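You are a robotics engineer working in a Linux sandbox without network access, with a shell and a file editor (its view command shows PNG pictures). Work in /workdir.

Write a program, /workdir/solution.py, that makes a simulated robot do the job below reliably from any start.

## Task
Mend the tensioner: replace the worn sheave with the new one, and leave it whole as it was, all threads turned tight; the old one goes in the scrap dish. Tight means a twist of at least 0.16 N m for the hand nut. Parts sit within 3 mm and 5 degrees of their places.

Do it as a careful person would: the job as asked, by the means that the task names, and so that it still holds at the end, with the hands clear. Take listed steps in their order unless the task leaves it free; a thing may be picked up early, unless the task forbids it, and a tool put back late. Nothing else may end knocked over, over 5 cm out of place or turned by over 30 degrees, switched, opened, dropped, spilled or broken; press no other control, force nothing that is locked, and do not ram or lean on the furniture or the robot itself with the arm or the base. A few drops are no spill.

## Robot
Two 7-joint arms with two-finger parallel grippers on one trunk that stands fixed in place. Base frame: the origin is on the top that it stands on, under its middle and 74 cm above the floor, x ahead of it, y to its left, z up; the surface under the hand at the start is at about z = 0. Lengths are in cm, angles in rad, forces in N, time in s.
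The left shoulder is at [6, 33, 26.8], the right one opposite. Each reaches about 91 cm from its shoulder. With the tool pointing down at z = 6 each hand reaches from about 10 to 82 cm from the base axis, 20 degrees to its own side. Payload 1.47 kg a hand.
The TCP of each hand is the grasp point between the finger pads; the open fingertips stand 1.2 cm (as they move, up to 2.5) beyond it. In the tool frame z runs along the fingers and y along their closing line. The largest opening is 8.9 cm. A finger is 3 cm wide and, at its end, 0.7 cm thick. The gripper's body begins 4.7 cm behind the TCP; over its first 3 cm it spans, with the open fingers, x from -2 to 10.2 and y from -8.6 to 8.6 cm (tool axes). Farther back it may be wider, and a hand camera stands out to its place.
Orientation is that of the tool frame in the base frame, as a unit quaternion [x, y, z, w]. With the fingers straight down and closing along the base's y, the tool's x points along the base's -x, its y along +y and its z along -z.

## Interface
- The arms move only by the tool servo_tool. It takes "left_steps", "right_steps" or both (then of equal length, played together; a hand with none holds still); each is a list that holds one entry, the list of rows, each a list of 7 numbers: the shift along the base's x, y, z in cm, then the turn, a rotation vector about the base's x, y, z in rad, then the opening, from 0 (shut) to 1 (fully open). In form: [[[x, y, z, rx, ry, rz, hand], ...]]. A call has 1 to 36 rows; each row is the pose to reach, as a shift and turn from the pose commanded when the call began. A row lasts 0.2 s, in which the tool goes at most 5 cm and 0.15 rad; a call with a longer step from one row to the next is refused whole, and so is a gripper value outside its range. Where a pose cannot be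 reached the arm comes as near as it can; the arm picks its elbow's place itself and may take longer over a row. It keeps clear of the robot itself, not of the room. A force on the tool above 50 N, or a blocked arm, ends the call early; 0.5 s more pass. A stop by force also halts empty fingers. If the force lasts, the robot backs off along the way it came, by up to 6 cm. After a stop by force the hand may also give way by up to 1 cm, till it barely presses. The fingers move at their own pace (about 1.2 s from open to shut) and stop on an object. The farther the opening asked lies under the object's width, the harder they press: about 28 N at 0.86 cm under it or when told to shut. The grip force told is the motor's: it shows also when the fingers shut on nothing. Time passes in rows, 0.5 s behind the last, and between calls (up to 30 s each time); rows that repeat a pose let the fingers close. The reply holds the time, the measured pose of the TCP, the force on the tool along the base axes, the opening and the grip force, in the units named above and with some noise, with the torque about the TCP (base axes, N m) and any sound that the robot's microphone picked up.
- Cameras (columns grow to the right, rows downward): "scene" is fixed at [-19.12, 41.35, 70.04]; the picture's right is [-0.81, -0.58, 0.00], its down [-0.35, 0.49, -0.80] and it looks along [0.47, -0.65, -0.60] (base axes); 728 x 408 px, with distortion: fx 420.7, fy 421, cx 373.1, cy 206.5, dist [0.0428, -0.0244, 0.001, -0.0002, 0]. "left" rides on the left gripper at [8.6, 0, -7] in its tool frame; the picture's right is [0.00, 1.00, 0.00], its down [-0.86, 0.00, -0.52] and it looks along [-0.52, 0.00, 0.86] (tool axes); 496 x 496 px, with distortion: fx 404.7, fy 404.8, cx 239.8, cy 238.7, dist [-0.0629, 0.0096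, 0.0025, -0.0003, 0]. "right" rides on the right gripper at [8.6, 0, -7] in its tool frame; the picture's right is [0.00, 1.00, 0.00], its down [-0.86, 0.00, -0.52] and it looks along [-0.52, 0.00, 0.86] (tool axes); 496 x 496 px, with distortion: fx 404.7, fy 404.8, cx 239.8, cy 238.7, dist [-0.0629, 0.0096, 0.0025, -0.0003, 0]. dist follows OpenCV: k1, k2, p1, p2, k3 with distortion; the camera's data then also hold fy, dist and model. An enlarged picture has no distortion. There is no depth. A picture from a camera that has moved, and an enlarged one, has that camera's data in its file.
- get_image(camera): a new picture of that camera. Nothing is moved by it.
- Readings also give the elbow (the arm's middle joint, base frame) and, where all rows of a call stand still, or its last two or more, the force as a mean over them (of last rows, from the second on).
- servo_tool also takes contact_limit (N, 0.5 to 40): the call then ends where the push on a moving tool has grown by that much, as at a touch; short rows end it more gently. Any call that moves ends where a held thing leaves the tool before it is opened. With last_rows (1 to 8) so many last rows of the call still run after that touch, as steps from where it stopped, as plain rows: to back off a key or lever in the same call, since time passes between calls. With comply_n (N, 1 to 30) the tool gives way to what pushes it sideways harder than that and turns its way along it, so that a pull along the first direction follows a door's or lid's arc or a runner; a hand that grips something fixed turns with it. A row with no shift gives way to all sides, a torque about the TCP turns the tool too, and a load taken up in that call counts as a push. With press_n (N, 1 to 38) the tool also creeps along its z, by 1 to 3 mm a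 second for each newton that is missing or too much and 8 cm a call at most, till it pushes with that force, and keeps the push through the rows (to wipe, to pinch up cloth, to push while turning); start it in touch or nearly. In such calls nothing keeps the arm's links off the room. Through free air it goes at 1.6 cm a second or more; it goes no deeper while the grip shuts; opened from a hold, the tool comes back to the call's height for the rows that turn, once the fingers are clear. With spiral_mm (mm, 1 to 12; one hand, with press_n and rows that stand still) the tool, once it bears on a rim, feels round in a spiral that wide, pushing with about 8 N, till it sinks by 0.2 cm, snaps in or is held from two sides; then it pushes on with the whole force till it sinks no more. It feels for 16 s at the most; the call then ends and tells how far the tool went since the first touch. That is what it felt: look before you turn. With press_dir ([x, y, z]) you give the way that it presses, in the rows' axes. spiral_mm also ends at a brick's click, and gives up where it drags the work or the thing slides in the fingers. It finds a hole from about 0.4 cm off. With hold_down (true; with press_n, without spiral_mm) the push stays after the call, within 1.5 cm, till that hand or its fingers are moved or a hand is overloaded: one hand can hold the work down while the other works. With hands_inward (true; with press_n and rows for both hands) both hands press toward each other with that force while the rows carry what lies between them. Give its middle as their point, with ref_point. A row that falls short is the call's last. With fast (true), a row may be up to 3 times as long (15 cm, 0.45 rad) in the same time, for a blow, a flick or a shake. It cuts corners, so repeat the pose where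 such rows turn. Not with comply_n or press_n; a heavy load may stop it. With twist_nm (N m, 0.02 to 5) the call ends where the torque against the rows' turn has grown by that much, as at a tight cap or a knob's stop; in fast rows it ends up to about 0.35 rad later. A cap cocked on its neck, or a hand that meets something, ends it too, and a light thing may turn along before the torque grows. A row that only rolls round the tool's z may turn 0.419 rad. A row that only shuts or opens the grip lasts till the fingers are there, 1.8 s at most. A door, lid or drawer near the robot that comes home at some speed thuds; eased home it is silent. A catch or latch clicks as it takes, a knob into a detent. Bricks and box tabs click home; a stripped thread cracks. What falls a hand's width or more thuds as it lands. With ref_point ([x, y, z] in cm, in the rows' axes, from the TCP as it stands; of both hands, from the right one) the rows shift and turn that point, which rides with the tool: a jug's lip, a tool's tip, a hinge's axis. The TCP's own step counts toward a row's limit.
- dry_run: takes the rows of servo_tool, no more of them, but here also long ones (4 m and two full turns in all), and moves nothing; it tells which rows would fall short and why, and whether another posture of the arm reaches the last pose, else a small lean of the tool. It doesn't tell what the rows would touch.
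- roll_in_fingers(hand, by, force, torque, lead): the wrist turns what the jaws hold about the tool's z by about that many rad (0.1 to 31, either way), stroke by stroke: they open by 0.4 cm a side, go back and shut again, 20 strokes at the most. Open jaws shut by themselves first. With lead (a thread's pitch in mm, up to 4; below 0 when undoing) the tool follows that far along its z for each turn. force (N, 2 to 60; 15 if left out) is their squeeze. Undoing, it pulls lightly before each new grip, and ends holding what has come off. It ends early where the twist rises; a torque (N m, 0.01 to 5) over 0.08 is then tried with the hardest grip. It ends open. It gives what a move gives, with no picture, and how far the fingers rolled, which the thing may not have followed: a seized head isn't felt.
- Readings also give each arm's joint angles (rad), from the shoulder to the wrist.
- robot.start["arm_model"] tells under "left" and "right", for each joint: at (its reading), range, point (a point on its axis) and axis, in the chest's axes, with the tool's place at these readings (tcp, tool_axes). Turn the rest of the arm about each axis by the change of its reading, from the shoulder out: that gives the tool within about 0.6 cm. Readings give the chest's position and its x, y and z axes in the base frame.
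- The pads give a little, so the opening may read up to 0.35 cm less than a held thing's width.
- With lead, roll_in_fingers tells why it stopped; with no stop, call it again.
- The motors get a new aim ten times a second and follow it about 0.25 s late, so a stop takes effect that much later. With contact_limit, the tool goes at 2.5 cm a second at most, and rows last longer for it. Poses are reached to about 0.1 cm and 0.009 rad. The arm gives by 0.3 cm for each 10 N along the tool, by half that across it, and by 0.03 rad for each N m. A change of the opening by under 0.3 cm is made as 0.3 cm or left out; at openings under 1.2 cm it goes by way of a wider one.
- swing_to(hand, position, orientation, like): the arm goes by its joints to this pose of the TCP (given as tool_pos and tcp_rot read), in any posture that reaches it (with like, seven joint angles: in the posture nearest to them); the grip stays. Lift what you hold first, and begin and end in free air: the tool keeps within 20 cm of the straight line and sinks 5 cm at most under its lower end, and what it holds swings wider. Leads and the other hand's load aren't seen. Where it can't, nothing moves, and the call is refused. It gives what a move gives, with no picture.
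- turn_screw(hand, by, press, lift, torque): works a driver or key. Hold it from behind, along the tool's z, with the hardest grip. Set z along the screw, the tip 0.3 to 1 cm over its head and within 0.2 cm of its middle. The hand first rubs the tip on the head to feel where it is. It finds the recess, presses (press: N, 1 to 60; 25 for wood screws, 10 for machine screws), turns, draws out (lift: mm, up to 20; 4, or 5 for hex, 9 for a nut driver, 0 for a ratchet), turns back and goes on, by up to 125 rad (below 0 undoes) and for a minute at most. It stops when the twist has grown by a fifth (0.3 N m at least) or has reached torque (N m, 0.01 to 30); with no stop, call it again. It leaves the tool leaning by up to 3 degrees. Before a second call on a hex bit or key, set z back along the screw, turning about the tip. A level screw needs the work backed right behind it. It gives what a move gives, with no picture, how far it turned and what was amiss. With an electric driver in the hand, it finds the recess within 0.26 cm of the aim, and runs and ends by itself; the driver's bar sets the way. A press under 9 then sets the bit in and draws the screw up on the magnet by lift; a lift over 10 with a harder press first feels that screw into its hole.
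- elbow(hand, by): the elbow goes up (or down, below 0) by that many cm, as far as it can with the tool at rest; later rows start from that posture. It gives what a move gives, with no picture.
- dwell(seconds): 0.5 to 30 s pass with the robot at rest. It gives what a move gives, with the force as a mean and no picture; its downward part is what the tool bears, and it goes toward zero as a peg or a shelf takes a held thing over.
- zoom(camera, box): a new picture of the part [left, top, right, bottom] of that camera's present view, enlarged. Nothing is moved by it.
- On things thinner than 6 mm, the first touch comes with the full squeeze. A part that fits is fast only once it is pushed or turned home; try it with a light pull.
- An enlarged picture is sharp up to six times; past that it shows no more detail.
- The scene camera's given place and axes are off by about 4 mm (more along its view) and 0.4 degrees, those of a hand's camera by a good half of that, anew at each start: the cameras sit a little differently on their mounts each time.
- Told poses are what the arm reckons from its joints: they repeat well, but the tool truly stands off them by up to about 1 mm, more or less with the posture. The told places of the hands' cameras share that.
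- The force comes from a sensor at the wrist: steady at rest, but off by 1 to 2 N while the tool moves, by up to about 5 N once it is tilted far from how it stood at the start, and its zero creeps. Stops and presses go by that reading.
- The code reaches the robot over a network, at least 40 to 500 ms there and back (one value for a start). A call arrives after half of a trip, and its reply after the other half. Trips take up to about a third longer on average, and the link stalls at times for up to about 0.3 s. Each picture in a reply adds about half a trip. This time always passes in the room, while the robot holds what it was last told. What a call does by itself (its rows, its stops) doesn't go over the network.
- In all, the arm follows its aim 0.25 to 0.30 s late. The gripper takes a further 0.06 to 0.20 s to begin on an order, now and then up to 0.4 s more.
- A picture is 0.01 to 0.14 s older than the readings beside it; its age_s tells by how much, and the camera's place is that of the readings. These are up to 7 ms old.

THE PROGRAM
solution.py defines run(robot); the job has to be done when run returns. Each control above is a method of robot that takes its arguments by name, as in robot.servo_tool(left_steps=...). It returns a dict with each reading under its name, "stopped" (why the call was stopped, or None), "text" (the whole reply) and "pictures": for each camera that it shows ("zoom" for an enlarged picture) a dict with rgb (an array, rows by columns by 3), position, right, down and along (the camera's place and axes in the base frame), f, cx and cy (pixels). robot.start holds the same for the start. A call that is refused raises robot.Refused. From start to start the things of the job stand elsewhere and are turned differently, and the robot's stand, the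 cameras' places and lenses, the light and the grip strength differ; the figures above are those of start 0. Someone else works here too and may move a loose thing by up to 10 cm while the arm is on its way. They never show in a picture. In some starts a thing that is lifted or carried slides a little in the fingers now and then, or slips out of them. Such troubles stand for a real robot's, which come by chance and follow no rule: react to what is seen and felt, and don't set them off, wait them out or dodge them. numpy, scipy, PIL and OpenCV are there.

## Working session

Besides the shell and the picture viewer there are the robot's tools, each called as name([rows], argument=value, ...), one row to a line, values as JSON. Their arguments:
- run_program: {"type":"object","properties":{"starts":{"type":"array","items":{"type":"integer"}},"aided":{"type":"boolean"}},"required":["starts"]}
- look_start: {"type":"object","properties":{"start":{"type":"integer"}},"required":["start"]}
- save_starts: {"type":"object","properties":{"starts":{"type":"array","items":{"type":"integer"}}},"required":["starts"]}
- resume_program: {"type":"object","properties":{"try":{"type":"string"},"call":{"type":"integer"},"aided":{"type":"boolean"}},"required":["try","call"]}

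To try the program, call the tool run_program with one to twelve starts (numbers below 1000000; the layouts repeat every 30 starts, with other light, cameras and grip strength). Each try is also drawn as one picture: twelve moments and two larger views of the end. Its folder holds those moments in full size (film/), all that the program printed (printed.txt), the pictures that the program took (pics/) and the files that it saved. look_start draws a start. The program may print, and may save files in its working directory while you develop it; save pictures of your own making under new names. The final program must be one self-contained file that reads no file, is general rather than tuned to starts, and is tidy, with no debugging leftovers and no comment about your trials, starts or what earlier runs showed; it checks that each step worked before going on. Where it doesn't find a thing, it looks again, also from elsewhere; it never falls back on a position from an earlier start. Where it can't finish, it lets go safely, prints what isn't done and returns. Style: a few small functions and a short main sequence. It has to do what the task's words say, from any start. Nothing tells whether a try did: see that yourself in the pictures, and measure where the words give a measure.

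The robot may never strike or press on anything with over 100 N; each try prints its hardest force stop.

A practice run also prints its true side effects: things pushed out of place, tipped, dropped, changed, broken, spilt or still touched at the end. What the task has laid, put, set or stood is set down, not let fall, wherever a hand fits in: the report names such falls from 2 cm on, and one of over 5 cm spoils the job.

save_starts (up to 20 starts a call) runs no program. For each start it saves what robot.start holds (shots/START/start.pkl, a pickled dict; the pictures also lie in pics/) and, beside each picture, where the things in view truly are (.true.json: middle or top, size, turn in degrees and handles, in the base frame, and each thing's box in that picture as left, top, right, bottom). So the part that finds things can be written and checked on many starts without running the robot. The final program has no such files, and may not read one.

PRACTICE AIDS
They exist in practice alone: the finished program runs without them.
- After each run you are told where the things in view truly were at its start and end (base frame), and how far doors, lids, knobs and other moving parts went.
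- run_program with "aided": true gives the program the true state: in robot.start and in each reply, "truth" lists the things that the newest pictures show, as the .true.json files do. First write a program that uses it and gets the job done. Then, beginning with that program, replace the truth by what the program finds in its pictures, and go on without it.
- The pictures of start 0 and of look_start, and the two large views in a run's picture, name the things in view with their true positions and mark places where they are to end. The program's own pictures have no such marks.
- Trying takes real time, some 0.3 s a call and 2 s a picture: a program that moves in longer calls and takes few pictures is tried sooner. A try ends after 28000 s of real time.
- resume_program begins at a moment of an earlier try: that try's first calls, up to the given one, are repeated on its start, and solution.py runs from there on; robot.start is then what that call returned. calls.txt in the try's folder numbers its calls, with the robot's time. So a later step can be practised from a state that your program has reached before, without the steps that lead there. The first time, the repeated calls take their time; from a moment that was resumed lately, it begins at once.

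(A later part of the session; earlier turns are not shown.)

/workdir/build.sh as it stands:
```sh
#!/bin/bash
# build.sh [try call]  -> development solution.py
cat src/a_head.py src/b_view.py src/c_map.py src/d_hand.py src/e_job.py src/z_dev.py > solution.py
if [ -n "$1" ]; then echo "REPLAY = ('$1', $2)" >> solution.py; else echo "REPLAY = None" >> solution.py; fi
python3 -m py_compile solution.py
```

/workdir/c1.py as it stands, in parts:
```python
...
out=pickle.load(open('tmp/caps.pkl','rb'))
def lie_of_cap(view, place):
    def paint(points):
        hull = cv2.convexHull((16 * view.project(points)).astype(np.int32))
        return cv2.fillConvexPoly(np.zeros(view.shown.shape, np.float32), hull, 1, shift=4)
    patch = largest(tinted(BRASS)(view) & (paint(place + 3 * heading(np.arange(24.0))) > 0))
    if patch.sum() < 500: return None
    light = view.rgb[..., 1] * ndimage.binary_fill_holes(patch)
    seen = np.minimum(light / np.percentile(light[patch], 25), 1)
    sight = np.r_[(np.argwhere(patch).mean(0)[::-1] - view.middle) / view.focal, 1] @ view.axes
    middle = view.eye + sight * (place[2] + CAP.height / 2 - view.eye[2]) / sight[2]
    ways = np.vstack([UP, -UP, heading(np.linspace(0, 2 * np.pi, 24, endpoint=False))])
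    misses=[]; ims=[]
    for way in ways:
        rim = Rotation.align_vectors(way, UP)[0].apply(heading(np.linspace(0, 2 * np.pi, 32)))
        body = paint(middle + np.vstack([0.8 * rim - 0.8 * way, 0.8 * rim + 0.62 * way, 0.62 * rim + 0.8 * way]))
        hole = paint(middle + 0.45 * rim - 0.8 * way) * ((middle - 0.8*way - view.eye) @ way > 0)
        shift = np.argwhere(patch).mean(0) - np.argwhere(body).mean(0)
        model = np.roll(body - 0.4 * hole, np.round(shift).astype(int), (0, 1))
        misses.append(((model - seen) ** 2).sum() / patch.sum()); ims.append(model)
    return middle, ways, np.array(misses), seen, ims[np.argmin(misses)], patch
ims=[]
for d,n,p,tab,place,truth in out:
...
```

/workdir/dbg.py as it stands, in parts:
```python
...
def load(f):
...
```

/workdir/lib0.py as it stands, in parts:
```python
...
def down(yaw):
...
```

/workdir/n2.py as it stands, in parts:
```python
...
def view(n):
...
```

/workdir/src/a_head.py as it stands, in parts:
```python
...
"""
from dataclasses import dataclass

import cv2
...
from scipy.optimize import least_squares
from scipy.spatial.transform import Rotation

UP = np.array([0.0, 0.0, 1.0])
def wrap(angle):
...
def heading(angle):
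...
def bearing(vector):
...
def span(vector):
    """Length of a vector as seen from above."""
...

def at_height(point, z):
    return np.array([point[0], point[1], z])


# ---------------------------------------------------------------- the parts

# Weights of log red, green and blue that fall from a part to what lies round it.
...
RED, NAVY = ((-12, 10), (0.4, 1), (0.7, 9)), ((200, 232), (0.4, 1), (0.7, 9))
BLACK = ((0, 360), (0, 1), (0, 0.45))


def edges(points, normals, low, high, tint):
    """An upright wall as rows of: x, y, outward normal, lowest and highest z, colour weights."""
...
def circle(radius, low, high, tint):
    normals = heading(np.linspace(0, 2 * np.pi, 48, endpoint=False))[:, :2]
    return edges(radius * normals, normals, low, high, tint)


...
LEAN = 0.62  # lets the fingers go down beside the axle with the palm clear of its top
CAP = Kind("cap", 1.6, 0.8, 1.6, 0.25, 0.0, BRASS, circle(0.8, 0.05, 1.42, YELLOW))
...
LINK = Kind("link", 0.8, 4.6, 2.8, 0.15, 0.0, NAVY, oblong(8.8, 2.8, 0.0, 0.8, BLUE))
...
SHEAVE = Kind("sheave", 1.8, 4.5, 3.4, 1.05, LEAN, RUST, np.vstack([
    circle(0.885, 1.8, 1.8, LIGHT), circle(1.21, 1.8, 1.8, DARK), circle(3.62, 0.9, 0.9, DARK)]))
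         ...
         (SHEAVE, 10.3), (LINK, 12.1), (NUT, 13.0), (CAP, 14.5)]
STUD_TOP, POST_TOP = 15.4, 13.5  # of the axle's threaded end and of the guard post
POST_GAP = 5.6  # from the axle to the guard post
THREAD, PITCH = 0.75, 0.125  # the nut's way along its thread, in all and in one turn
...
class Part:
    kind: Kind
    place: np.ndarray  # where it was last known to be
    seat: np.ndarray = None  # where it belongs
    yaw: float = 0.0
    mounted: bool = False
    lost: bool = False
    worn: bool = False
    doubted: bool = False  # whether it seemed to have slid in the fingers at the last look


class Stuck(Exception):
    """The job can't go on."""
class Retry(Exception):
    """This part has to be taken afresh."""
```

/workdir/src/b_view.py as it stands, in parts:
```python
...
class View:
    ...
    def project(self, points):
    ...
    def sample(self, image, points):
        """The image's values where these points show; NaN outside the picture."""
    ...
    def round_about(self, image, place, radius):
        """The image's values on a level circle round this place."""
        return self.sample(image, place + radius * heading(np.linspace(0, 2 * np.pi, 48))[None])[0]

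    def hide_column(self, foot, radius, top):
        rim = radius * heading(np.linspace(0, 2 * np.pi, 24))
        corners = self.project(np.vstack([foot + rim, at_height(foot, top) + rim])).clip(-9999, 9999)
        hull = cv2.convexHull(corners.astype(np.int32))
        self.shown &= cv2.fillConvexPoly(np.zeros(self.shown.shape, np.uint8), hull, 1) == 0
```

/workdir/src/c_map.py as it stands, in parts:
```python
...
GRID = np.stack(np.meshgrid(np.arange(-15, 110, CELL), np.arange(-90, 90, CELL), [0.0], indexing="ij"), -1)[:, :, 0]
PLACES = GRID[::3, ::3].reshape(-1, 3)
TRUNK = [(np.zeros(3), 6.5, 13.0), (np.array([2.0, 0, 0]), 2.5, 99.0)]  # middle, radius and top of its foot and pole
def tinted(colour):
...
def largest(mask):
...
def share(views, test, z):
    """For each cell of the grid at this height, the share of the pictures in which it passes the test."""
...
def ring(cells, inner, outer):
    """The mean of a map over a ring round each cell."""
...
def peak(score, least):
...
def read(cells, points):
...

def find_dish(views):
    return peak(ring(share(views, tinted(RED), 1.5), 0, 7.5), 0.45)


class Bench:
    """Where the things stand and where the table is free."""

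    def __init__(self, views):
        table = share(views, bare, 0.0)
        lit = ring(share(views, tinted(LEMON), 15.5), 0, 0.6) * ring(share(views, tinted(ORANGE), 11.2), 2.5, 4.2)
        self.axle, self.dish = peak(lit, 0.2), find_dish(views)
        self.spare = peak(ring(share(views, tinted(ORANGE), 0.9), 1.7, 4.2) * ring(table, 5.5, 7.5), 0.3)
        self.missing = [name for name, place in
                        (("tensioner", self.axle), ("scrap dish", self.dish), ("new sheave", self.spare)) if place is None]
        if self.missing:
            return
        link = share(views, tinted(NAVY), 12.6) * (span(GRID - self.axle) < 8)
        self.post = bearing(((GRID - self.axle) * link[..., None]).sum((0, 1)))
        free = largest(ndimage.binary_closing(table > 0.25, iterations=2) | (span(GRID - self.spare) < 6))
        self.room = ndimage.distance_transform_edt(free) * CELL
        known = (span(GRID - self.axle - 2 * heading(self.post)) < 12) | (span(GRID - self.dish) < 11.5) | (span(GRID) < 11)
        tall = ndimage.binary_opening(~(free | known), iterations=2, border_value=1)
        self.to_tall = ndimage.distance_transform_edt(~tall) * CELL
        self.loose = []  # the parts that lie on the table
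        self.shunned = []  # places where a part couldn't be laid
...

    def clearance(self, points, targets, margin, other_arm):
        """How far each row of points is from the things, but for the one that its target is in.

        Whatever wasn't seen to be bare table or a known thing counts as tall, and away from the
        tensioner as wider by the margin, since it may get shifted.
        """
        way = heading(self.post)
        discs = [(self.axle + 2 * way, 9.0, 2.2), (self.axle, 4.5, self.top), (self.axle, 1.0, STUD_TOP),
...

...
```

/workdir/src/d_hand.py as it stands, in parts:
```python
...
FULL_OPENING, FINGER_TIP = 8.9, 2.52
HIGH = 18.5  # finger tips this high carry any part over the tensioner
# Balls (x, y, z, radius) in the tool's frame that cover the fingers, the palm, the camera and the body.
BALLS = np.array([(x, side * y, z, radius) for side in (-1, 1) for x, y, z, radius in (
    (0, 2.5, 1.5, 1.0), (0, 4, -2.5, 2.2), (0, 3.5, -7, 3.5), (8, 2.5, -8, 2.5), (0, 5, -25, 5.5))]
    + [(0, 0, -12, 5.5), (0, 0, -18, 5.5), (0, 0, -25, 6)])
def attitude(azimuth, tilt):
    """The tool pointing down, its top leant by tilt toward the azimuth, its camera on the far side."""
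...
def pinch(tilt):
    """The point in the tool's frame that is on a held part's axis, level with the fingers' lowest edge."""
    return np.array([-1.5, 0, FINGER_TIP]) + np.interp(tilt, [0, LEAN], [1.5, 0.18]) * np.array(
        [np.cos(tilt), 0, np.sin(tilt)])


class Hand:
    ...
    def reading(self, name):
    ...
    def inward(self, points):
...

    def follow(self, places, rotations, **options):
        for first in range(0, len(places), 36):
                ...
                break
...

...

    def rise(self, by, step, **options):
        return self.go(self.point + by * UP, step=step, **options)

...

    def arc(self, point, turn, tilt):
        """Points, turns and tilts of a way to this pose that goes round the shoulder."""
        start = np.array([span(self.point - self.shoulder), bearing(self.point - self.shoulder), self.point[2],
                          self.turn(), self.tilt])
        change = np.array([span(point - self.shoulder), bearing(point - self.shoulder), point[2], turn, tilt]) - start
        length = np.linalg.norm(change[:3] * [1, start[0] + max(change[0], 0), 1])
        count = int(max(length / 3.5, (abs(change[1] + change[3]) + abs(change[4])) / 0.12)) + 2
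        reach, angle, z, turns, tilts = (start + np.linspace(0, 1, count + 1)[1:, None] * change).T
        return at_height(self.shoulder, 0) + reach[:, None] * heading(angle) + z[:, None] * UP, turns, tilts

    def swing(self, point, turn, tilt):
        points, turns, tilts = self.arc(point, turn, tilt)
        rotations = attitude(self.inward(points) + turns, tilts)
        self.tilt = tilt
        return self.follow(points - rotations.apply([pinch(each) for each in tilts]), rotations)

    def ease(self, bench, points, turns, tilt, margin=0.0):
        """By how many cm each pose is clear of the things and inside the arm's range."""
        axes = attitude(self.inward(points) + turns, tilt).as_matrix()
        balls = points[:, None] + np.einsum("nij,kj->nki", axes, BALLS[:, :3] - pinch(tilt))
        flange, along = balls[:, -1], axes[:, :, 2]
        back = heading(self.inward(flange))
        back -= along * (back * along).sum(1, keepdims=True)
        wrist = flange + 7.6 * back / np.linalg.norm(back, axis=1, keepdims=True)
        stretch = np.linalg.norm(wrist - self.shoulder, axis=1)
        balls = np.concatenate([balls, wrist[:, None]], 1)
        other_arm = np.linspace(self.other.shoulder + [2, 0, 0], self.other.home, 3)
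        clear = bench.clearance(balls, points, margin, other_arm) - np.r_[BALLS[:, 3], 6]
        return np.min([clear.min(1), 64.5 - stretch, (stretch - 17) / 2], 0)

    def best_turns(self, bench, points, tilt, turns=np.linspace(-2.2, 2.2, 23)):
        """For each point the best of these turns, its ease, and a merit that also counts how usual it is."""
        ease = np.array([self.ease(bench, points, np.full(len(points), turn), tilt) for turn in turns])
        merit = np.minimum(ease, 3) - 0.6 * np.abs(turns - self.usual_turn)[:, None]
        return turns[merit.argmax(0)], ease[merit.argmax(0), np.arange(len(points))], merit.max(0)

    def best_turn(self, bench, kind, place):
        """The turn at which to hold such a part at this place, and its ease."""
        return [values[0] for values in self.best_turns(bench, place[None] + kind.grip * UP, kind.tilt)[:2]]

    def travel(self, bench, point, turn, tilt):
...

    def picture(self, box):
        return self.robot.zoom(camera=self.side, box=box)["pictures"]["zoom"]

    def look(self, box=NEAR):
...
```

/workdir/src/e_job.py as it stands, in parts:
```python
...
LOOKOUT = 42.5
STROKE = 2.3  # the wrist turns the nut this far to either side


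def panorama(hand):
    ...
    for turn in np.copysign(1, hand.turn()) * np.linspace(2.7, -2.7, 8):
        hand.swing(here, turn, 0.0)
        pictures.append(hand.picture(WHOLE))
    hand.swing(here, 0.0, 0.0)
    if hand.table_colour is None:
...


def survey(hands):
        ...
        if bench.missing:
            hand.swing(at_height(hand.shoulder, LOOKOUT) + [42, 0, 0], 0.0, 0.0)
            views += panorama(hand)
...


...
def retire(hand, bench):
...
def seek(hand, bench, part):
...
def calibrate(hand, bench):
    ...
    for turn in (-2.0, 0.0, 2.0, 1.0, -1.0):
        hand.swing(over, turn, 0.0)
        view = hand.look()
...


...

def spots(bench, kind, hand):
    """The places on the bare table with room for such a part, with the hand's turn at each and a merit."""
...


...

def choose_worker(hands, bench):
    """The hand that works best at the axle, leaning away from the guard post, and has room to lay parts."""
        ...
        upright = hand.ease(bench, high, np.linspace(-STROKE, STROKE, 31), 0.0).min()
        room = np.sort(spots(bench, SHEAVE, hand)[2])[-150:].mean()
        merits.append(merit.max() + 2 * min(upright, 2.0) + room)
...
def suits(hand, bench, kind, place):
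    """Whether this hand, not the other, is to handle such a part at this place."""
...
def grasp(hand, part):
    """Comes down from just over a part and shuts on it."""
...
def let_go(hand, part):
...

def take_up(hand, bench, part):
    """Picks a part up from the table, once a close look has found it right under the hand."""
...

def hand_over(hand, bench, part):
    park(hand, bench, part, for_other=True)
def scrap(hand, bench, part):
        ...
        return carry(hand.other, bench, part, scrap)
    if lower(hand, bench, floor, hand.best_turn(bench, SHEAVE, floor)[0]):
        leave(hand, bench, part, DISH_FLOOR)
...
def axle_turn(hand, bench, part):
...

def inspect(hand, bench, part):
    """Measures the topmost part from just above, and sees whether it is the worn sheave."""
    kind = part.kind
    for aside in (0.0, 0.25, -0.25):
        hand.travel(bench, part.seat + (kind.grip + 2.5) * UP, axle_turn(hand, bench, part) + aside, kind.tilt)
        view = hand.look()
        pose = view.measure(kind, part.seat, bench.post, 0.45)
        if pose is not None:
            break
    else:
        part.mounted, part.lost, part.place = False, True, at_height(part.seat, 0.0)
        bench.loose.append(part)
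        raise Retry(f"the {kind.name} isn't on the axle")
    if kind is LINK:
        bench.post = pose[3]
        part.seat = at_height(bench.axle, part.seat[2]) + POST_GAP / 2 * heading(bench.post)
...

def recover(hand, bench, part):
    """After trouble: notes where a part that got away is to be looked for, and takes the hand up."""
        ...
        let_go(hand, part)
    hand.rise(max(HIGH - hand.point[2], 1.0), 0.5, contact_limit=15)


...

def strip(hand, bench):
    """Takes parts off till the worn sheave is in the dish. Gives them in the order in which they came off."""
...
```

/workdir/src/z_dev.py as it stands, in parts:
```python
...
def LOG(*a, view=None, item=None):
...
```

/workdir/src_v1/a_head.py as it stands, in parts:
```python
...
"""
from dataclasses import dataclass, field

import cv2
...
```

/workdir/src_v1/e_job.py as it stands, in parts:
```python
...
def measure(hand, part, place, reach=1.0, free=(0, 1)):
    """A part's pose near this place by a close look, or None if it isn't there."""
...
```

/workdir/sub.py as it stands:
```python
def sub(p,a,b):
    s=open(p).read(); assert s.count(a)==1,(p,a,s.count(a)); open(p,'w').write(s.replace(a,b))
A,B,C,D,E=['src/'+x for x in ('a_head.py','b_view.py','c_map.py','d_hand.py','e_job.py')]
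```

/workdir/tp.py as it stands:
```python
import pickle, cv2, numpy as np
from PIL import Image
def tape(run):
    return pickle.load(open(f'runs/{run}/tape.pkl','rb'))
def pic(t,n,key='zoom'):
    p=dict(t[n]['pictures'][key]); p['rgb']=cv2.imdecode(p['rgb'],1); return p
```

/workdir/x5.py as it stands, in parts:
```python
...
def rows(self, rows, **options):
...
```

View /workdir/tmp/w.png

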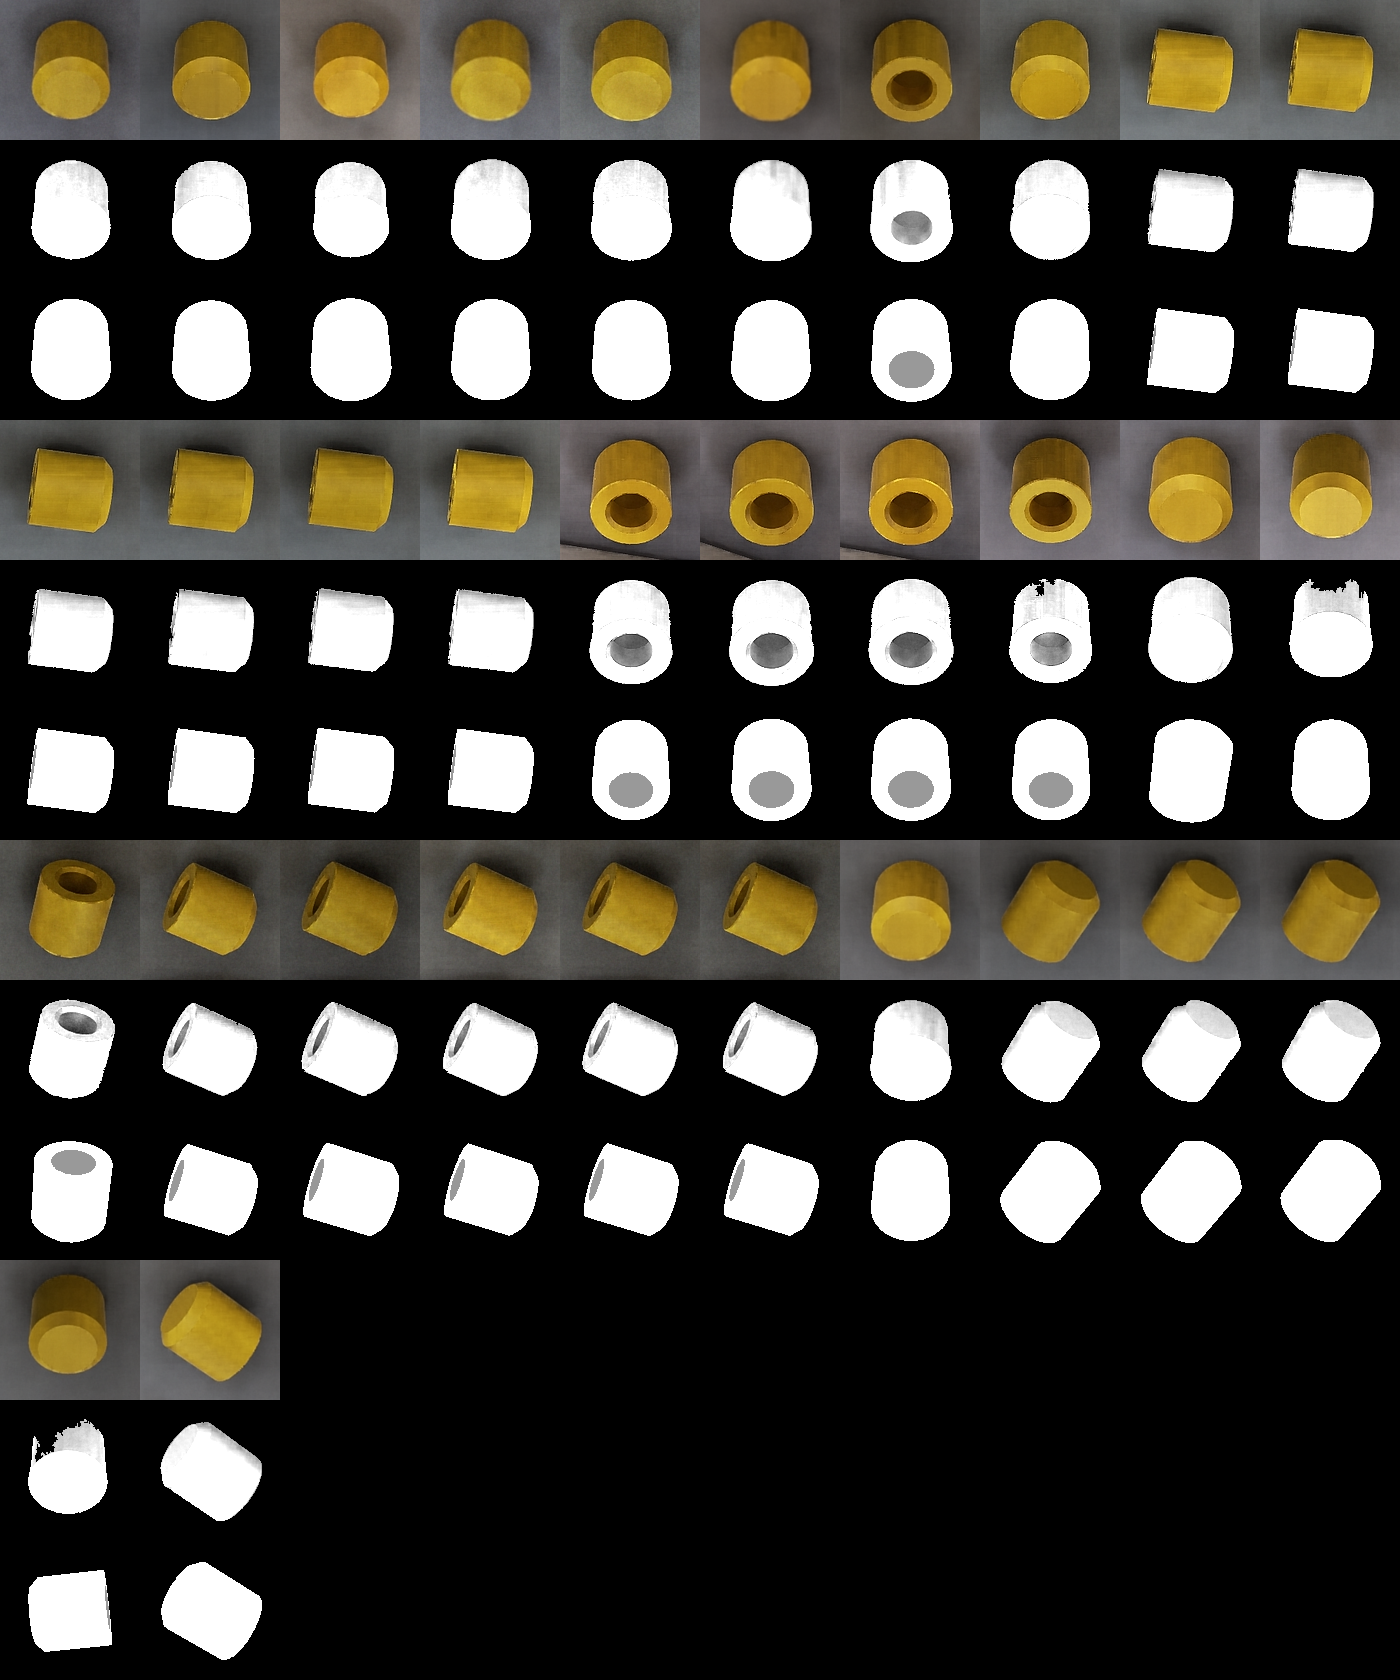

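```bash
cd /workdir && python3 - <<'EOF'
s=open('c1.py').read()
a=s.index('def lie_of_cap'); b=s.index('ims=[]\nfor d,n')
s=s[:a]+'''def lie_of_cap(view, place):
    def paint(pixels):
        return cv2.fillConvexPoly(np.zeros(view.shown.shape, np.float32), cv2.convexHull(np.int32(16 * pixels)), 1, shift=4)
    patch = largest(tinted(((32, 68), (0.45, 1), (0.25, 9)))(view) & (paint(view.project(place + 3 * heading(np.arange(24.0)))) > 0))
    if patch.sum() < 500: return None
    light = view.rgb[..., 1] * ndimage.binary_fill_holes(patch)
    seen = np.minimum(light / np.percentile(light[patch], 25), 1)
    centre = np.argwhere(light).mean(0)[::-1]
    sight = np.r_[(centre - view.middle) / view.focal, 1] @ view.axes
    middle = view.eye + sight * (place[2] + CAP.height / 2 - view.eye[2]) / sight[2]
    ways = np.vstack([UP, -UP, heading(np.linspace(0, 2 * np.pi, 24, endpoint=False))])
    misses=[]; ims=[]
    for way in ways:
        rim = Rotation.align_vectors(way, UP)[0].apply(heading(np.linspace(0, 2 * np.pi, 32)))
        rims = view.project(middle + np.array([r * rim + z * way for r, z in ((0.8, -0.8), (0.8, 0.62), (0.62, 0.8), (0.42, -0.8))]))
        body = np.argwhere(paint(rims.reshape(-1, 2)))
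        rims = centre + (rims - body.mean(0)[::-1]) * np.sqrt((light > 0).sum() / len(body))
        model = paint(rims.reshape(-1, 2)) - 0.4 * paint(rims[-1]) * ((middle - view.eye) @ way > 0.8)
        misses.append(((model - seen) ** 2).sum() / patch.sum()); ims.append(model)
    return middle, ways, np.array(misses), seen, ims[np.argmin(misses)], patch
'''+s[b:]
open('c1.py','w').write(s)
EOF
python3 c1.py
```

```text
026_start30 366 (0, 0) [25.64  1.58  0.8 ] -> UP up 0.011 down 0.039 lying 0.057 opp 0.000 6451 0.07
026_start33 344 (0, 0) [ 44.89 -33.03   0.8 ] -> UP up 0.018 down 0.045 lying 0.055 opp 0.000 6513 0.06
026_start35 365 (0, 0) [39.15  4.12  0.8 ] -> UP up 0.013 down 0.041 lying 0.051 opp 0.000 5971 0.07
026_start36 378 (0, 0) [28.71  6.12  0.8 ] -> UP up 0.013 down 0.039 lying 0.062 opp 0.000 6715 0.06
026_start42 438 (0, 0) [30.09 -4.53  0.8 ] -> UP up 0.017 down 0.044 lying 0.063 opp 0.000 6756 0.06
026_start48 332 (0, 0) [15.33  3.19  0.8 ] -> UP up 0.019 down 0.045 lying 0.055 opp 0.000 6756 0.06
027_start0 86 (180, -9.0) [33.9   2.12  0.8 ] -> DOWN up 0.040 down 0.021 lying 0.086 opp 0.000 7036 0.06
027_start0 123 (0, -175.0) [24.02 -3.22  0.8 ] -> UP up 0.021 down 0.048 lying 0.052 opp 0.000 6599 0.06
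027_start0 156 (90, -104.0) [11.04 14.02  0.8 ] -> -15 up 0.220 down 0.247 lying 0.031 opp 0.055 5963 0.06
027_start0 181 (90, -104.0) [11.08 14.03  0.8 ] -> -15 up 0.221 down 0.249 lying 0.032 opp 0.060 5927 0.06
027_start0 206 (90, -104.0) [11.07 14.05  0.8 ] -> -15 up 0.224 down 0.252 lying 0.033 opp 0.060 5986 0.06
027_start0 231 (90, -104.0) [11.05 14.07  0.8 ] -> -15 up 0.225 down 0.250 lying 0.030 opp 0.058 5986 0.06
027_start0 256 (90, -104.0) [11.06 14.03  0.8 ] -> -15 up 0.220 down 0.247 lying 0.031 opp 0.059 5957 0.06
027_start0 281 (90, -104.0) [11.07 14.05  0.8 ] -> -15 up 0.228 down 0.255 lying 0.035 opp 0.057 5956 0.06
027_start14 86 (180, 98.0) [ 26.63 -13.68   0.8 ] -> DOWN up 0.061 down 0.029 lying 0.095 opp 0.000 7205 0.06
027_start14 88 (180, 98.0) [ 26.58 -13.72   0.8 ] -> DOWN up 0.067 down 0.029 lying 0.105 opp 0.000 7489 0.06
027_start14 94 (180, 98.0) [ 26.61 -13.7    0.8 ] -> DOWN up 0.071 down 0.031 lying 0.104 opp 0.000 7488 0.06
027_start14 127 (180, 121.0) [39.71  4.49  0.8 ] -> DOWN up 0.043 down 0.026 lying 0.076 opp 0.000 7112 0.06
027_start14 160 (0, 174.0) [46.02 10.82  0.8 ] -> UP up 0.022 down 0.049 lying 0.063 opp 0.000 7374 0.06
027_start14 195 (0, 144.0) [46.31 18.68  0.8 ] -> UP up 0.019 down 0.046 lying 0.062 opp 0.000 7070 0.06
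027_start21 86 (90, -158.0) [ 30.52 -24.44   0.8 ] -> 119 up 0.121 down 0.148 lying 0.078 opp 0.099 6632 0.06
027_start21 119 (90, 171.0) [31.63 13.85  0.8 ] -> -105 up 0.250 down 0.278 lying 0.068 opp 0.082 6149 0.06
027_start21 144 (90, 171.0) [31.63 13.85  0.8 ] -> -105 up 0.246 down 0.274 lying 0.066 opp 0.083 6382 0.05
027_start21 169 (90, 171.0) [31.64 13.82  0.8 ] -> -105 up 0.252 down 0.278 lying 0.069 opp 0.085 6193 0.06
027_start21 194 (90, 171.0) [31.65 13.87  0.8 ] -> -105 up 0.246 down 0.272 lying 0.065 opp 0.080 6239 0.06
027_start21 219 (90, 171.0) [31.64 13.85  0.8 ] -> -105 up 0.249 down 0.275 lying 0.065 opp 0.082 6198 0.06
027_start7 86 (0, -52.0) [20.72  2.17  0.8 ] -> UP up 0.023 down 0.050 lying 0.061 opp 0.000 6624 0.05
027_start7 121 (90, -10.0) [37.97 11.36  0.8 ] -> -105 up 0.176 down 0.202 lying 0.044 opp 0.065 6940 0.05
027_start7 146 (90, -10.0) [37.99 11.34  0.8 ] -> -105 up 0.183 down 0.208 lying 0.046 opp 0.068 6947 0.05
027_start7 153 (90, -10.0) [37.94 11.33  0.8 ] -> -105 up 0.169 down 0.197 lying 0.050 opp 0.070 6983 0.06
027_start7 188 (0, 19.0) [48.91  6.69  0.8 ] -> UP up 0.017 down 0.043 lying 0.058 opp 0.000 6459 0.07
027_start7 223 (90, -49.0) [17.86  4.7   0.8 ] -> 45 up 0.253 down 0.280 lying 0.040 opp 0.071 6764 0.05
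```

```bash
cd /workdir && cp -r src src_v2 && python3 - <<'EOF'
from sub import *
# ---- head
sub(A,"from dataclasses import dataclass\n","from dataclasses import dataclass, field\n")
sub(A,"from scipy.spatial.transform import Rotation\n","from scipy.spatial.transform import Rotation, Slerp\n")
sub(A,"""BLACK = ((0, 360), (0, 1), (0, 0.45))
""","""BLACK, SHADED_LEMON = ((0, 360), (0, 1), (0, 0.45)), ((32, 68), (0.45, 1), (0.25, 9))
""")
sub(A,"""STUD_TOP, POST_TOP = 15.4, 13.5  # of the axle's threaded end and of the guard post
""","""STUD_FOOT, STUD_TOP, POST_TOP = 12.1, 15.4, 13.5  # of the axle's threaded end and of the guard post
""")
sub(A,"""    lost: bool = False
    worn: bool = False
""","""    worn: bool = False
    lost: bool = False  # whether it has to be looked for
    strayed: bool = False  # whether it came to where it lies by a fall or by someone else's hand
    tried: list = field(default_factory=list)  # the turns at which the hand has gone for it there
""")
# ---- view
sub(B,"""    def hide_column(self, foot, radius, top):
        rim = radius * heading(np.linspace(0, 2 * np.pi, 24))
        corners = self.project(np.vstack([foot + rim, at_height(foot, top) + rim])).clip(-9999, 9999)
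        hull = cv2.convexHull(corners.astype(np.int32))
        self.shown &= cv2.fillConvexPoly(np.zeros(self.shown.shape, np.uint8), hull, 1) == 0
""","""    def hull(self, pixels):
        \"\"\"The mask of what these pixels enclose.\"\"\"
        corners = cv2.convexHull(np.int32(16 * pixels.reshape(-1, 2).clip(-9999, 9999)))
        return cv2.fillConvexPoly(np.zeros(self.shown.shape, np.uint8), corners, 1, shift=4) > 0
""")
sub(B,"""        return self.sample(image, place + radius * heading(np.linspace(0, 2 * np.pi, 48))[None])[0]
""","""        return self.sample(image, place + radius * CIRCLE[None])[0]
""")
sub(A,"""def at_height(point, z):
    return np.array([point[0], point[1], z])
""","""def at_height(point, z):
    return np.array([point[0], point[1], z])


CIRCLE = heading(np.linspace(0, 2 * np.pi, 48, endpoint=False))
""")
sub(A,"""    normals = heading(np.linspace(0, 2 * np.pi, 48, endpoint=False))[:, :2]
    return edges(radius * normals, normals, low, high, tint)
""","""    return edges(radius * CIRCLE[:, :2], CIRCLE[:, :2], low, high, tint)
""")
# ---- map
sub(C,'''def find_dish(views):
    return peak(ring(share(views, tinted(RED), 1.5), 0, 7.5), 0.45)
''','''def find_dish(views):
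    return peak(ring(share(views, tinted(RED), 1.5), 0, 7.5), 0.45)


def lie_of_cap(view, place):
    """The cap's place near this one, and the way of its closed end that best explains its outline and its hole."""
    patch = ndimage.binary_fill_holes(largest(tinted(SHADED_LEMON)(view) & view.hull(view.project(place + 3 * CIRCLE))))
    if patch.sum() < 3000:
        return place, UP
    seen = patch * np.minimum(view.rgb[..., 1] / np.percentile(view.rgb[patch, 1], 25), 1)
    centre = np.argwhere(patch).mean(0)[::-1]
    sight = np.r_[(centre - view.middle) / view.focal, 1] @ view.axes
    middle = view.eye + sight * (place[2] + 0.8 - view.eye[2]) / sight[2]

    def misfit(way):
        rim = Rotation.align_vectors(way, UP)[0].apply(CIRCLE)
        rims = view.project(middle + [r * rim + z * way for r, z in ((0.62, 0.8), (0.8, 0.62), (0.8, -0.8), (0.42, -0.8))])
        body = np.argwhere(view.hull(rims))
        rims = centre + (rims - body.mean(0)[::-1]) * np.sqrt(patch.sum() / len(body))
        hole = view.hull(rims[-1]) & ((middle - view.eye) @ way > 0.8)
        return ((view.hull(rims) - 0.4 * hole - seen) ** 2).sum()

    return at_height(middle, place[2]), min([UP, -UP, *CIRCLE[::2]], key=misfit)
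''')
s=open(C).read()
a=s.index("    def clearance(self"); 
s=s[:a]+'''    def clearance(self, points, widths, margin, other_arm, targets):
        """How far level discs of these widths are from the things, but for the thing that each row's target is in.

        Whatever wasn't seen to be bare table or a known thing counts as tall, and away from the
        tensioner as wider by the margin, since it may get shifted.
        """
        way = heading(self.post)
        things = [(self.axle + 2 * way, 9.0, 2.2), (self.axle, 4.5, self.top), (self.axle, 1.0, STUD_TOP),
                  (self.axle + POST_GAP * way, 0.5, POST_TOP), (self.dish, 9.0, 3.0), *TRUNK]
        things += [(part.place, part.kind.radius, part.place[2] + part.kind.height) for part in self.loose]
        gaps = [(span(points - middle) - radius + 99 * (span(targets - middle) < min(radius, 6))[:, None], top)
                for middle, radius, top in things]
        gaps += [(read(self.to_tall, points) - np.clip(span(points - self.axle) - 12, 0, margin), 28.0),
                 (np.min([span(points - middle) for middle in other_arm], 0) - 12.5, 99.0)]
        beside, above = np.array([(gap - widths, points[..., 2] - top) for gap, top in gaps]).swapaxes(0, 1)
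        return np.where(np.minimum(beside, above) > 0, np.hypot(beside, above), np.maximum(beside, above)).min(0)

    def patches(self, views, part):
        """Maps of the part's colour, each with its height and a weight: on the table, then on the stack."""
        tint, middle = tinted(part.kind.colour), part.kind.height / 2
        column = np.vstack([at_height(self.axle, z) + 4.8 * CIRCLE for z in (2.2, self.top + 1)])
        on_stack = [(share(views, tint, z + middle), z, 0.6 * (span(GRID - self.axle) < 5.5))
                    for z in self.top - np.arange(0, 4, 0.9) if part.kind is not SHEAVE]
        for view in views:
            view.shown &= ~view.hull(view.project(column))
        ground = np.maximum(share(views, bare, 0.0), (span(GRID - self.dish) < 9) | (span(GRID - self.axle) < 10))
        weight = ring(ground, part.kind.radius + 1, part.kind.radius + 2.5)
        return [(share(views, tint, z + middle), z, weight) for z in (0.0, 1.0)] + on_stack

    def find(self, views, part):
        """Notes where a lost part shows: a patch of its colour that is no other part."""
        radius, best = part.kind.radius, 0.15
        others = [span(GRID - other.place) > other.kind.radius + 0.5 for other in self.loose
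                  if other is not part and not other.lost and other.kind.colour == part.kind.colour]
        for cells, z, weight in self.patches(views, part):
            cells = cells * np.all(others, 0)
            score = ring(cells, 0, radius) * weight
            LOG("find", part.kind.name, z, peak(score, 0), score.max())
            if score.max() > best:
                place, best = peak(score, 0), score.max()
                offsets = (GRID - place) @ [1, 1j, 0]
                part.yaw = np.angle((cells * (np.abs(offsets) < radius + 1) * offsets ** 2).sum()) / 2
                part.place, part.lost, part.strayed = at_height(place, z), False, True
'''
open(C,'w').write(s)
# ---- hand
sub(D,"""HIGH = 18.5  # finger tips this high carry any part over the tensioner
""","""HIGH, LOW = 18.5, 3.3  # the least heights for an empty hand on its way, and for a carried part's foot
TURNS = np.linspace(-2.2, 2.2, 23)
""")
sub(D,"""    return np.array([-1.5, 0, FINGER_TIP]) + np.interp(tilt, [0, LEAN], [1.5, 0.18]) * np.array(
        [np.cos(tilt), 0, np.sin(tilt)])
""","""    side, inset = np.copysign(1, tilt), np.interp(np.abs(tilt), [0, LEAN], [1.5, 0.18])
    return np.stack([side * (inset * np.cos(tilt) - 1.5), 0 * side, FINGER_TIP + side * inset * np.sin(tilt)], -1)
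""")
s=open(D).read()
a=s.index("    def follow(self"); b=s.index("    def rise(self")
s=s[:a]+'''    def follow(self, places, rotations, step, **options):
        """Takes the TCP through these poses, in rows of at most step cm."""
        places = np.vstack([self.reading("tool_pos"), places])
        rotations = Rotation.from_quat(np.vstack([self.reading("tcp_rot"), rotations.as_quat()]))
        counts = np.maximum(np.linalg.norm(np.diff(places, axis=0), axis=1) / step,
                            (rotations[1:] * rotations[:-1].inv()).magnitude() / 0.13).astype(int) + 1
        knots = np.arange(len(places))
        times = np.concatenate([knot + np.arange(1, count + 1) / count for knot, count in zip(knots, counts)])
        for first in range(0, len(times), 36):
            some = times[first:first + 36]
            shifts = np.transpose([np.interp(some, knots, each) for each in places.T]) - self.reading("tool_pos")
            if self.rows(np.hstack([shifts, (Slerp(knots, rotations)(some) * self.rotation.inv()).as_rotvec()]), **options):
                break
        return self.reply["stopped"]

    def go(self, point, rotation=None, step=3.0, **options):
        """Takes the pinch point straight there."""
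        rotation = self.rotation if rotation is None else rotation
        return self.follow(point - rotation.apply(pinch(self.tilt)), rotation, step, **options)

'''+s[b:]
a=s.index("    def arc(self"); b=s.index("    def picture(self")
s=s[:a]+'''    def arc(self, point, turn, tilt):
        """Points, turns and tilts of a way from here to this pose that goes round the shoulder."""
        start = np.array([span(self.point - self.shoulder), bearing(self.point - self.shoulder), self.point[2],
                          self.turn(), self.tilt])
        change = np.array([span(point - self.shoulder), bearing(point - self.shoulder), point[2], turn, tilt]) - start
        length = np.linalg.norm(change[:2] * [1, start[0] + max(change[0], 0)])
        count = int(max(length / 2.5, (abs(change[1] + change[3]) + abs(change[4])) / 0.12)) + 2
        reach, angle, z, turns, tilts = (start + np.linspace(0, 1, count)[:, None] * change).T
        return at_height(self.shoulder, 0) + reach[:, None] * heading(angle) + z[:, None] * UP, turns, tilts

    def clear_arc(self, bench, point, turn, tilt):
        """The arc to this pose with each point at the lowest height that is clear, so that a load can't fall far."""
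        points, turns, tilts = self.arc(point, turn, tilt)
        points[:, 2] = self.grip + LOW if self.load else np.maximum(points[:, 2], HIGH)
        lifts = np.arange(0, 29, 1.5)[:, None]
        ease = self.ease(bench, (points + lifts[..., None] * UP).reshape(-1, 3),
                         np.tile(turns, len(lifts)), np.tile(tilts, len(lifts)), passing=True)
        merit = np.minimum(ease, 1).reshape(len(lifts), -1) - 0.02 * lifts
        points[:, 2] += ndimage.maximum_filter1d(lifts[merit.argmax(0), 0], 3)
        return points, turns, tilts

    def sweep(self, points, turns, tilts):
        rotations, self.tilt = attitude(self.inward(points) + turns, tilts), round(float(tilts[-1]), 6)
        return self.follow(points - rotations.apply(pinch(tilts)), rotations, 3.2)

    def swing(self, point, turn):
        return self.sweep(*self.arc(point, turn, 0.0))

    def ease(self, bench, points, turns, tilts, passing=False):
        """By how many cm each pose is clear of the things and inside the arm's range, to work or to pass there."""
        axes = attitude(self.inward(points) + turns, tilts).as_matrix()
        balls = points[:, None] + (BALLS[:, :3] - pinch(tilts).reshape(-1, 1, 3)) @ axes.swapaxes(1, 2)
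        flange, along = balls[:, -1], axes[:, :, 2]
        back = heading(self.inward(flange))
        back -= along * (back * along).sum(1, keepdims=True)
        wrist = flange + 7.6 * back / np.linalg.norm(back, axis=1, keepdims=True)
        stretch = np.linalg.norm(wrist - self.shoulder, axis=1)
        balls = np.concatenate([balls, wrist[:, None], (points - self.grip * UP)[:, None]], 1)
        widths = np.r_[np.zeros(len(BALLS) + 1), self.load.kind.radius if passing and self.load else -99]
        other_arm = np.linspace(self.other.shoulder + [2, 0, 0], self.other.home, 3)
        clear = bench.clearance(balls, widths, 10 * (passing and not self.load), other_arm, points + 999 * passing)
        return np.min([(clear - np.r_[BALLS[:, 3], 6, 0]).min(1), wrist[:, 2] - 7, 64.5 - stretch, (stretch - 17) / 2], 0)

    def best_turns(self, bench, points, tilt, turns=TURNS):
        """For each point the best of these turns, its ease, and a merit that also counts how usual it is."""
        ease = np.array([self.ease(bench, points, turn, tilt) for turn in turns])
        merit = np.minimum(ease, 3) - 0.6 * np.abs(turns - self.usual_turn)[:, None]
        return turns[merit.argmax(0)], ease[merit.argmax(0), np.arange(len(points))], merit.max(0)

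    def best_turn(self, bench, kind, place, turns=TURNS):
        """The turn at which to hold such a part at this place, and its ease."""
        return [values[0] for values in self.best_turns(bench, place[None] + kind.grip * UP, kind.tilt, turns)[:2]]

    def travel(self, bench, point, turn, tilt, **options):
        """Goes up, across by a clear arc, and down to the point; the options are for the way down."""
        if span(point - self.point) > 3 or abs(turn - self.turn()) > 0.3 or tilt != self.tilt:
            way = self.clear_arc(bench, point, turn, tilt)
            LOG("travel", self.side, point, turn, tilt, way[0][:, 2].round().astype(int), self.reading("joint angles"))
            if self.sweep(*way):
                raise Retry(f"the {self.side} arm was stopped on its way")
        stopped = self.go(point, attitude(self.inward(point) + turn, tilt), 0.5 if options else 2.0, **options)
        if stopped or np.linalg.norm(self.point - point) > 1:
            raise Retry(f"the {self.side} hand fell short")

'''+s[b:]
open(D,'w').write(s)

# ---- job
s=open(E).read()
s=s.replace("hand.swing(here, turn, 0.0)","hand.swing(here, turn)").replace("hand.swing(here, 0.0, 0.0)","hand.swing(here, 0.0)").replace("+ [42, 0, 0], 0.0, 0.0)","+ [42, 0, 0], 0.0)").replace("hand.swing(over, turn, 0.0)","hand.swing(over, turn)")
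a=s.index("def spots(bench"); b=s.index("def choose_worker")
s=s[:a]+'''def spots(bench, kind, hand, tilt):
    """The places on the bare table with room for such a part, with the hand's turn at each and a merit."""
    room = np.min([read(bench.room, PLACES), span(PLACES - bench.dish) - 9]
                  + [span(PLACES - place) - 4 for place in bench.shunned]
                  + [span(PLACES - part.place) - part.kind.radius for part in bench.loose], 0)
    places = PLACES[(room > max(kind.radius + 1.5, 4.0)) & (span(PLACES - hand.shoulder) < 72)]
    turns = hand.usual_turn + np.linspace(-0.8, 0.8, 5) if tilt == kind.tilt else TURNS[::2]
    turns, _, merit = hand.best_turns(bench, places + kind.grip * UP, tilt, turns)
    awkward = np.maximum(np.abs(span(places - hand.shoulder) - 49) - 12, 0)
    hemmed = np.maximum(16 - read(bench.to_tall, places), 0)
    return places, turns, merit - 0.12 * awkward - 0.08 * hemmed - 0.03 * span(places - bench.axle)


def free_spot(bench, kind, hand, tilt, for_other):
    """A good place and turn to lay the held part, with a low way to it, if need be within the other hand's reach."""
    places, turns, merit = spots(bench, kind, hand, tilt)
    if for_other:
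        merit = merit + hand.other.best_turns(bench, places + kind.grip * UP, kind.tilt)[2] - 0.04 * np.abs(places[:, 1])

    def worth(spot):
        return merit[spot] - 0.02 * (hand.clear_arc(bench, places[spot], turns[spot], tilt)[0][:, 2] - LOW).sum()

    best = max(np.argsort(-merit)[np.arange(30) ** 2 // 3], key=worth)
    LOG("spot", kind.name, places[best], turns[best], merit[best], merit.max())
    return places[best], turns[best]


'''+s[b:]
s=s.replace("spots(bench, SHEAVE, hand)[2]","spots(bench, SHEAVE, hand, LEAN)[2]")
a=s.index("def take_up(hand"); b=s.index("def hand_over(")
s=s[:a]+'''def turns_for(hand, part):
    """The turns at which the fingers fit a part."""
    if part.kind is not LINK:
        return TURNS
    turns = wrap(part.yaw + np.array([0, np.pi]) - hand.inward(part.place))
    return turns[np.abs(turns) < 2.6]


def take_up(hand, bench, part):
    """Picks a part up from the table, once a close look has found it right under the hand and the right way up."""
    kind = part.kind
    for _ in range(6):
        hand.opening = kind.width + 1.6
        turn = hand.best_turn(bench, kind, part.place, turns_for(hand, part))[0]
        hand.travel(bench, part.place + (kind.grip + 3.2) * UP, turn, kind.tilt)
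        view = hand.look()
        place, way = lie_of_cap(view, part.place) if kind is CAP else (part.place, UP)
        if way[2] < 1:
            tip_over(hand, bench, part, place, way)
            continue
        pose = view.measure(kind, part.place, hand.azimuth + np.pi, 2.0)
        if pose is None:
            break
        error = span(pose[:3] - part.place) + (kind is LINK) * 10 * abs(wrap(pose[3] - hand.azimuth - np.pi))
        part.place, part.yaw = pose[:3], pose[3]
        if error < 0.6:
            return pick(hand, bench, part)
    part.lost = True
    raise Retry(f"the {kind.name} isn't where it was")


def pick(hand, bench, part):
    part.lost = True
    grasp(hand, part)
    hand.load, part.lost = part, False
    bench.loose.remove(part)


def tip_over(hand, bench, cap, place, way):
    """Gives a fallen cap a quarter turn: the tool takes it upright and sets it down leaning far over."""
    turn = hand.turn()
    if way[2] == 0:
        turn = wrap(bearing(-way) - hand.inward(place))
        if abs(turn) > 2.5 or hand.ease(bench, place[None], turn, 0.0)[0] < 0:
            turn = wrap(turn + np.pi)
    LOG("tip over", place, way, turn)
    cap.place = place - 0.7 * heading(hand.inward(place) + turn)
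    hand.travel(bench, cap.place + 3.2 * UP, turn, 0.0)
    pick(hand, bench, cap)
    park(hand, bench, cap, TIPPING)


def approach(hand, bench, part):
    """The turn and tilt that best get at a strayed part, other than those that have been tried."""
    turns = turns_for(hand, part)
    fresh = np.abs(np.sin(turns[:, None] - part.tried)).min(1, initial=1) > 0.4
    turns = turns[fresh] if fresh.any() else turns
    choices = []
    for tilt in (-0.4, 0.0, LEAN, 0.9):
        turn, _, merit = hand.best_turns(bench, part.place[None] + part.kind.grip * UP, tilt, turns)
        choices.append((merit[0] - 0.7 * (tilt != part.kind.tilt), turn[0], tilt))
    LOG("approach", np.array(choices).ravel())
    return max(choices)[1:]


def rescue(hand, bench, part):
    """Picks up a strayed part, feeling for what it lies on. Unless it lay flat, it is laid down and taken afresh."""
    kind, (turn, tilt) = part.kind, approach(hand, bench, part)
    part.tried.append(turn)
    hand.opening, part.lost = kind.width + 1.4, True
    hand.travel(bench, part.place + (kind.grip + 3.2) * UP, turn, tilt, contact_limit=6)
    pose = hand.look().measure(kind, part.place, hand.azimuth + np.pi, 1.5)
    if pose is not None:
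        part.place = pose[:3]
        hand.go(at_height(pose, hand.point[2]), attitude(pose[3] + np.pi, tilt) if kind is LINK else None, 0.5)
    hand.go(part.place - 2 * UP, step=0.2, contact_limit=3)
    LOG("felt", hand.point, hand.force)
    part.place = hand.point + (0.15 - kind.grip) * UP
    pick(hand, bench, part)
    if hand.rise(2.0, 0.3, contact_limit=12):
        part.lost = True
        leave(hand, bench, part, part.place[2])
        raise Retry(f"the {kind.name} is caught")
    if pose is None or tilt != kind.tilt or part.place[2] > 0.25 or kind is CAP:
        park(hand, bench, part, tilt)
        take_up(hand, bench, part)


def lower(hand, bench, place, turn, tilt):
    """Lowers the held part till it touches. Gives whether that was at this place's height."""
    hand.travel(bench, place + (hand.grip + LOW) * UP, turn, tilt)
    touched = hand.go(place + (hand.grip - 0.7) * UP, step=0.15, contact_limit=3)
    LOG("laid", hand.foot - place, hand.force, hand.width, touched)
    if not touched:
        raise Retry("there is nothing to lay it on")
    return hand.foot[2] < place[2] + 0.9


def leave(hand, bench, part, z):
    part.place, part.yaw, part.strayed = at_height(hand.point, z), hand.azimuth + np.pi, False
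    bench.loose.append(part)
    let_go(hand, part)


def park(hand, bench, part, tilt=None, for_other=False):
    """Sets the held part down on the table; at a second place if something is in the way at the first."""
    tilt = hand.tilt if tilt is None else tilt
    for _ in range(2):
        place, turn = free_spot(bench, part.kind, hand, tilt, for_other)
        bench.shunned.append(place)
        part.lost = not lower(hand, bench, place, turn, tilt)
        if not part.lost:
            bench.shunned.pop()
            break
    leave(hand, bench, part, 0.0)


'''+s[b:]
s=s.replace("hand.best_turn(bench, SHEAVE, floor)[0]):","hand.best_turn(bench, SHEAVE, floor)[0], LEAN):")
s=s.replace("""STROKE = 2.3  # the wrist turns the nut this far to either side
""","""STROKE = 2.3  # the wrist turns the nut this far to either side
TIPPING = 1.15  # the lean that takes a held cap past its balance
""")
open(E,'w').write(s)
sub(E,'''    """Measures the topmost part from just above, and sees whether it is the worn sheave."""
    kind = part.kind
    for aside in (0.0, 0.25, -0.25):
        hand.travel(bench, part.seat + (kind.grip + 2.5) * UP, axle_turn(hand, bench, part) + aside, kind.tilt)
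        view = hand.look()
        pose = view.measure(kind, part.seat, bench.post, 0.45)
        if pose is not None:
            break
    else:
        part.mounted, part.lost, part.place = False, True, at_height(part.seat, 0.0)
        bench.loose.append(part)
        raise Retry(f"the {kind.name} isn't on the axle")
    if kind is LINK:
''','''    """Measures the topmost part from just above, and sees whether it is the worn sheave."""
    kind, (view, pose) = part.kind, look_on_axle(hand, bench, part)
    if kind is LINK:
''')
sub(E,'''def inspect(hand, bench, part):
''','''def look_on_axle(hand, bench, part):
    """A view of the topmost part and its pose. One that has fallen may be caught at the stud's foot."""
    kind, places, options = part.kind, [part.seat] * 3, {}
    if part.lost:
        places[0], options = at_height(part.seat, max(part.seat[2], STUD_FOOT)), {"contact_limit": 6}
    for place, aside in zip(places, (0.0, 0.25, -0.25)):
        hand.travel(bench, place + (kind.grip + 2.5) * UP, axle_turn(hand, bench, part) + aside, kind.tilt, **options)
        view = hand.look()
        pose = view.measure(kind, place, bench.post, 0.45)
        if pose is not None and (place is part.seat or abs(view.excess[2]) < 0.6):
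            return view, pose
    part.lost = True
    raise Retry(f"the {kind.name} isn't on the axle")


def inspect(hand, bench, part):
''')
s=open(E).read()
a=s.index("def recover(hand"); b=s.index("def strip(")
s=s[:a]+'''def withdraw(hand, bench):
    """Goes up gently: a little, or clear of the stud where the hand is at the axle."""
    at_axle = span(hand.point - bench.axle) < 4
    hand.rise(max(at_axle * (STUD_TOP + 1.2 - hand.foot[2]), 1.0), 0.5, contact_limit=15)


def recover(hand, bench, part):
    """After trouble: notes where a part that got away is to be looked for, and frees the hand."""
    slipped = hand.load is part and hand.empty
    if slipped or part.lost and part.mounted:
        part.mounted, part.lost, part.tried = slipped and span(hand.point - part.seat) < 5, True, []
        if not part.mounted:
            part.place, bench.top = at_height(hand.point, 0.0), part.seat[2]
            bench.loose.append(part)
        let_go(hand, part)
    withdraw(hand, bench)


def carry(hand, bench, part, deliver):
    """Gets a part and delivers it, starting afresh whenever that goes wrong."""
    for attempt in range(10):
        try:
            if attempt:
                recover(hand, bench, part)
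            if hand.load:
                park(hand, bench, part)
            if part.lost and not part.mounted:
                seek(hand, bench, part)
            if not part.mounted and not suits(hand, bench, part.kind, part.place):
                carry(hand.other, bench, part, hand_over)
            retire(hand.other, bench)
            (take_off if part.mounted else rescue if part.strayed else take_up)(hand, bench, part)
            return deliver(hand, bench, part)
        except Retry as trouble:
            print(f"Trying again: {trouble}.")
            LOG("RETRY", str(trouble), hand.point)
    raise Stuck(f"the {part.kind.name} can't be brought to its place")


'''+s[b:]
s=s.replace("""                hand.rise(max(HIGH - hand.point[2], 1.0), 0.5, contact_limit=15)
                park(hand, bench, hand.load)""","""                withdraw(hand, bench)
                park(hand, bench, hand.load)""")
open(E,'w').write(s)
EOF
./build.sh && grep -n "hand.ease\|\.ease(" src/e_job.py
```

```text
141:        leaning = np.minimum(hand.ease(bench, low, turns, LEAN), hand.ease(bench, high, turns, LEAN))
144:        upright = hand.ease(bench, high, np.linspace(-STROKE, STROKE, 31), 0.0).min()
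225:        if abs(turn) > 2.5 or hand.ease(bench, place[None], turn, 0.0)[0] < 0:
```

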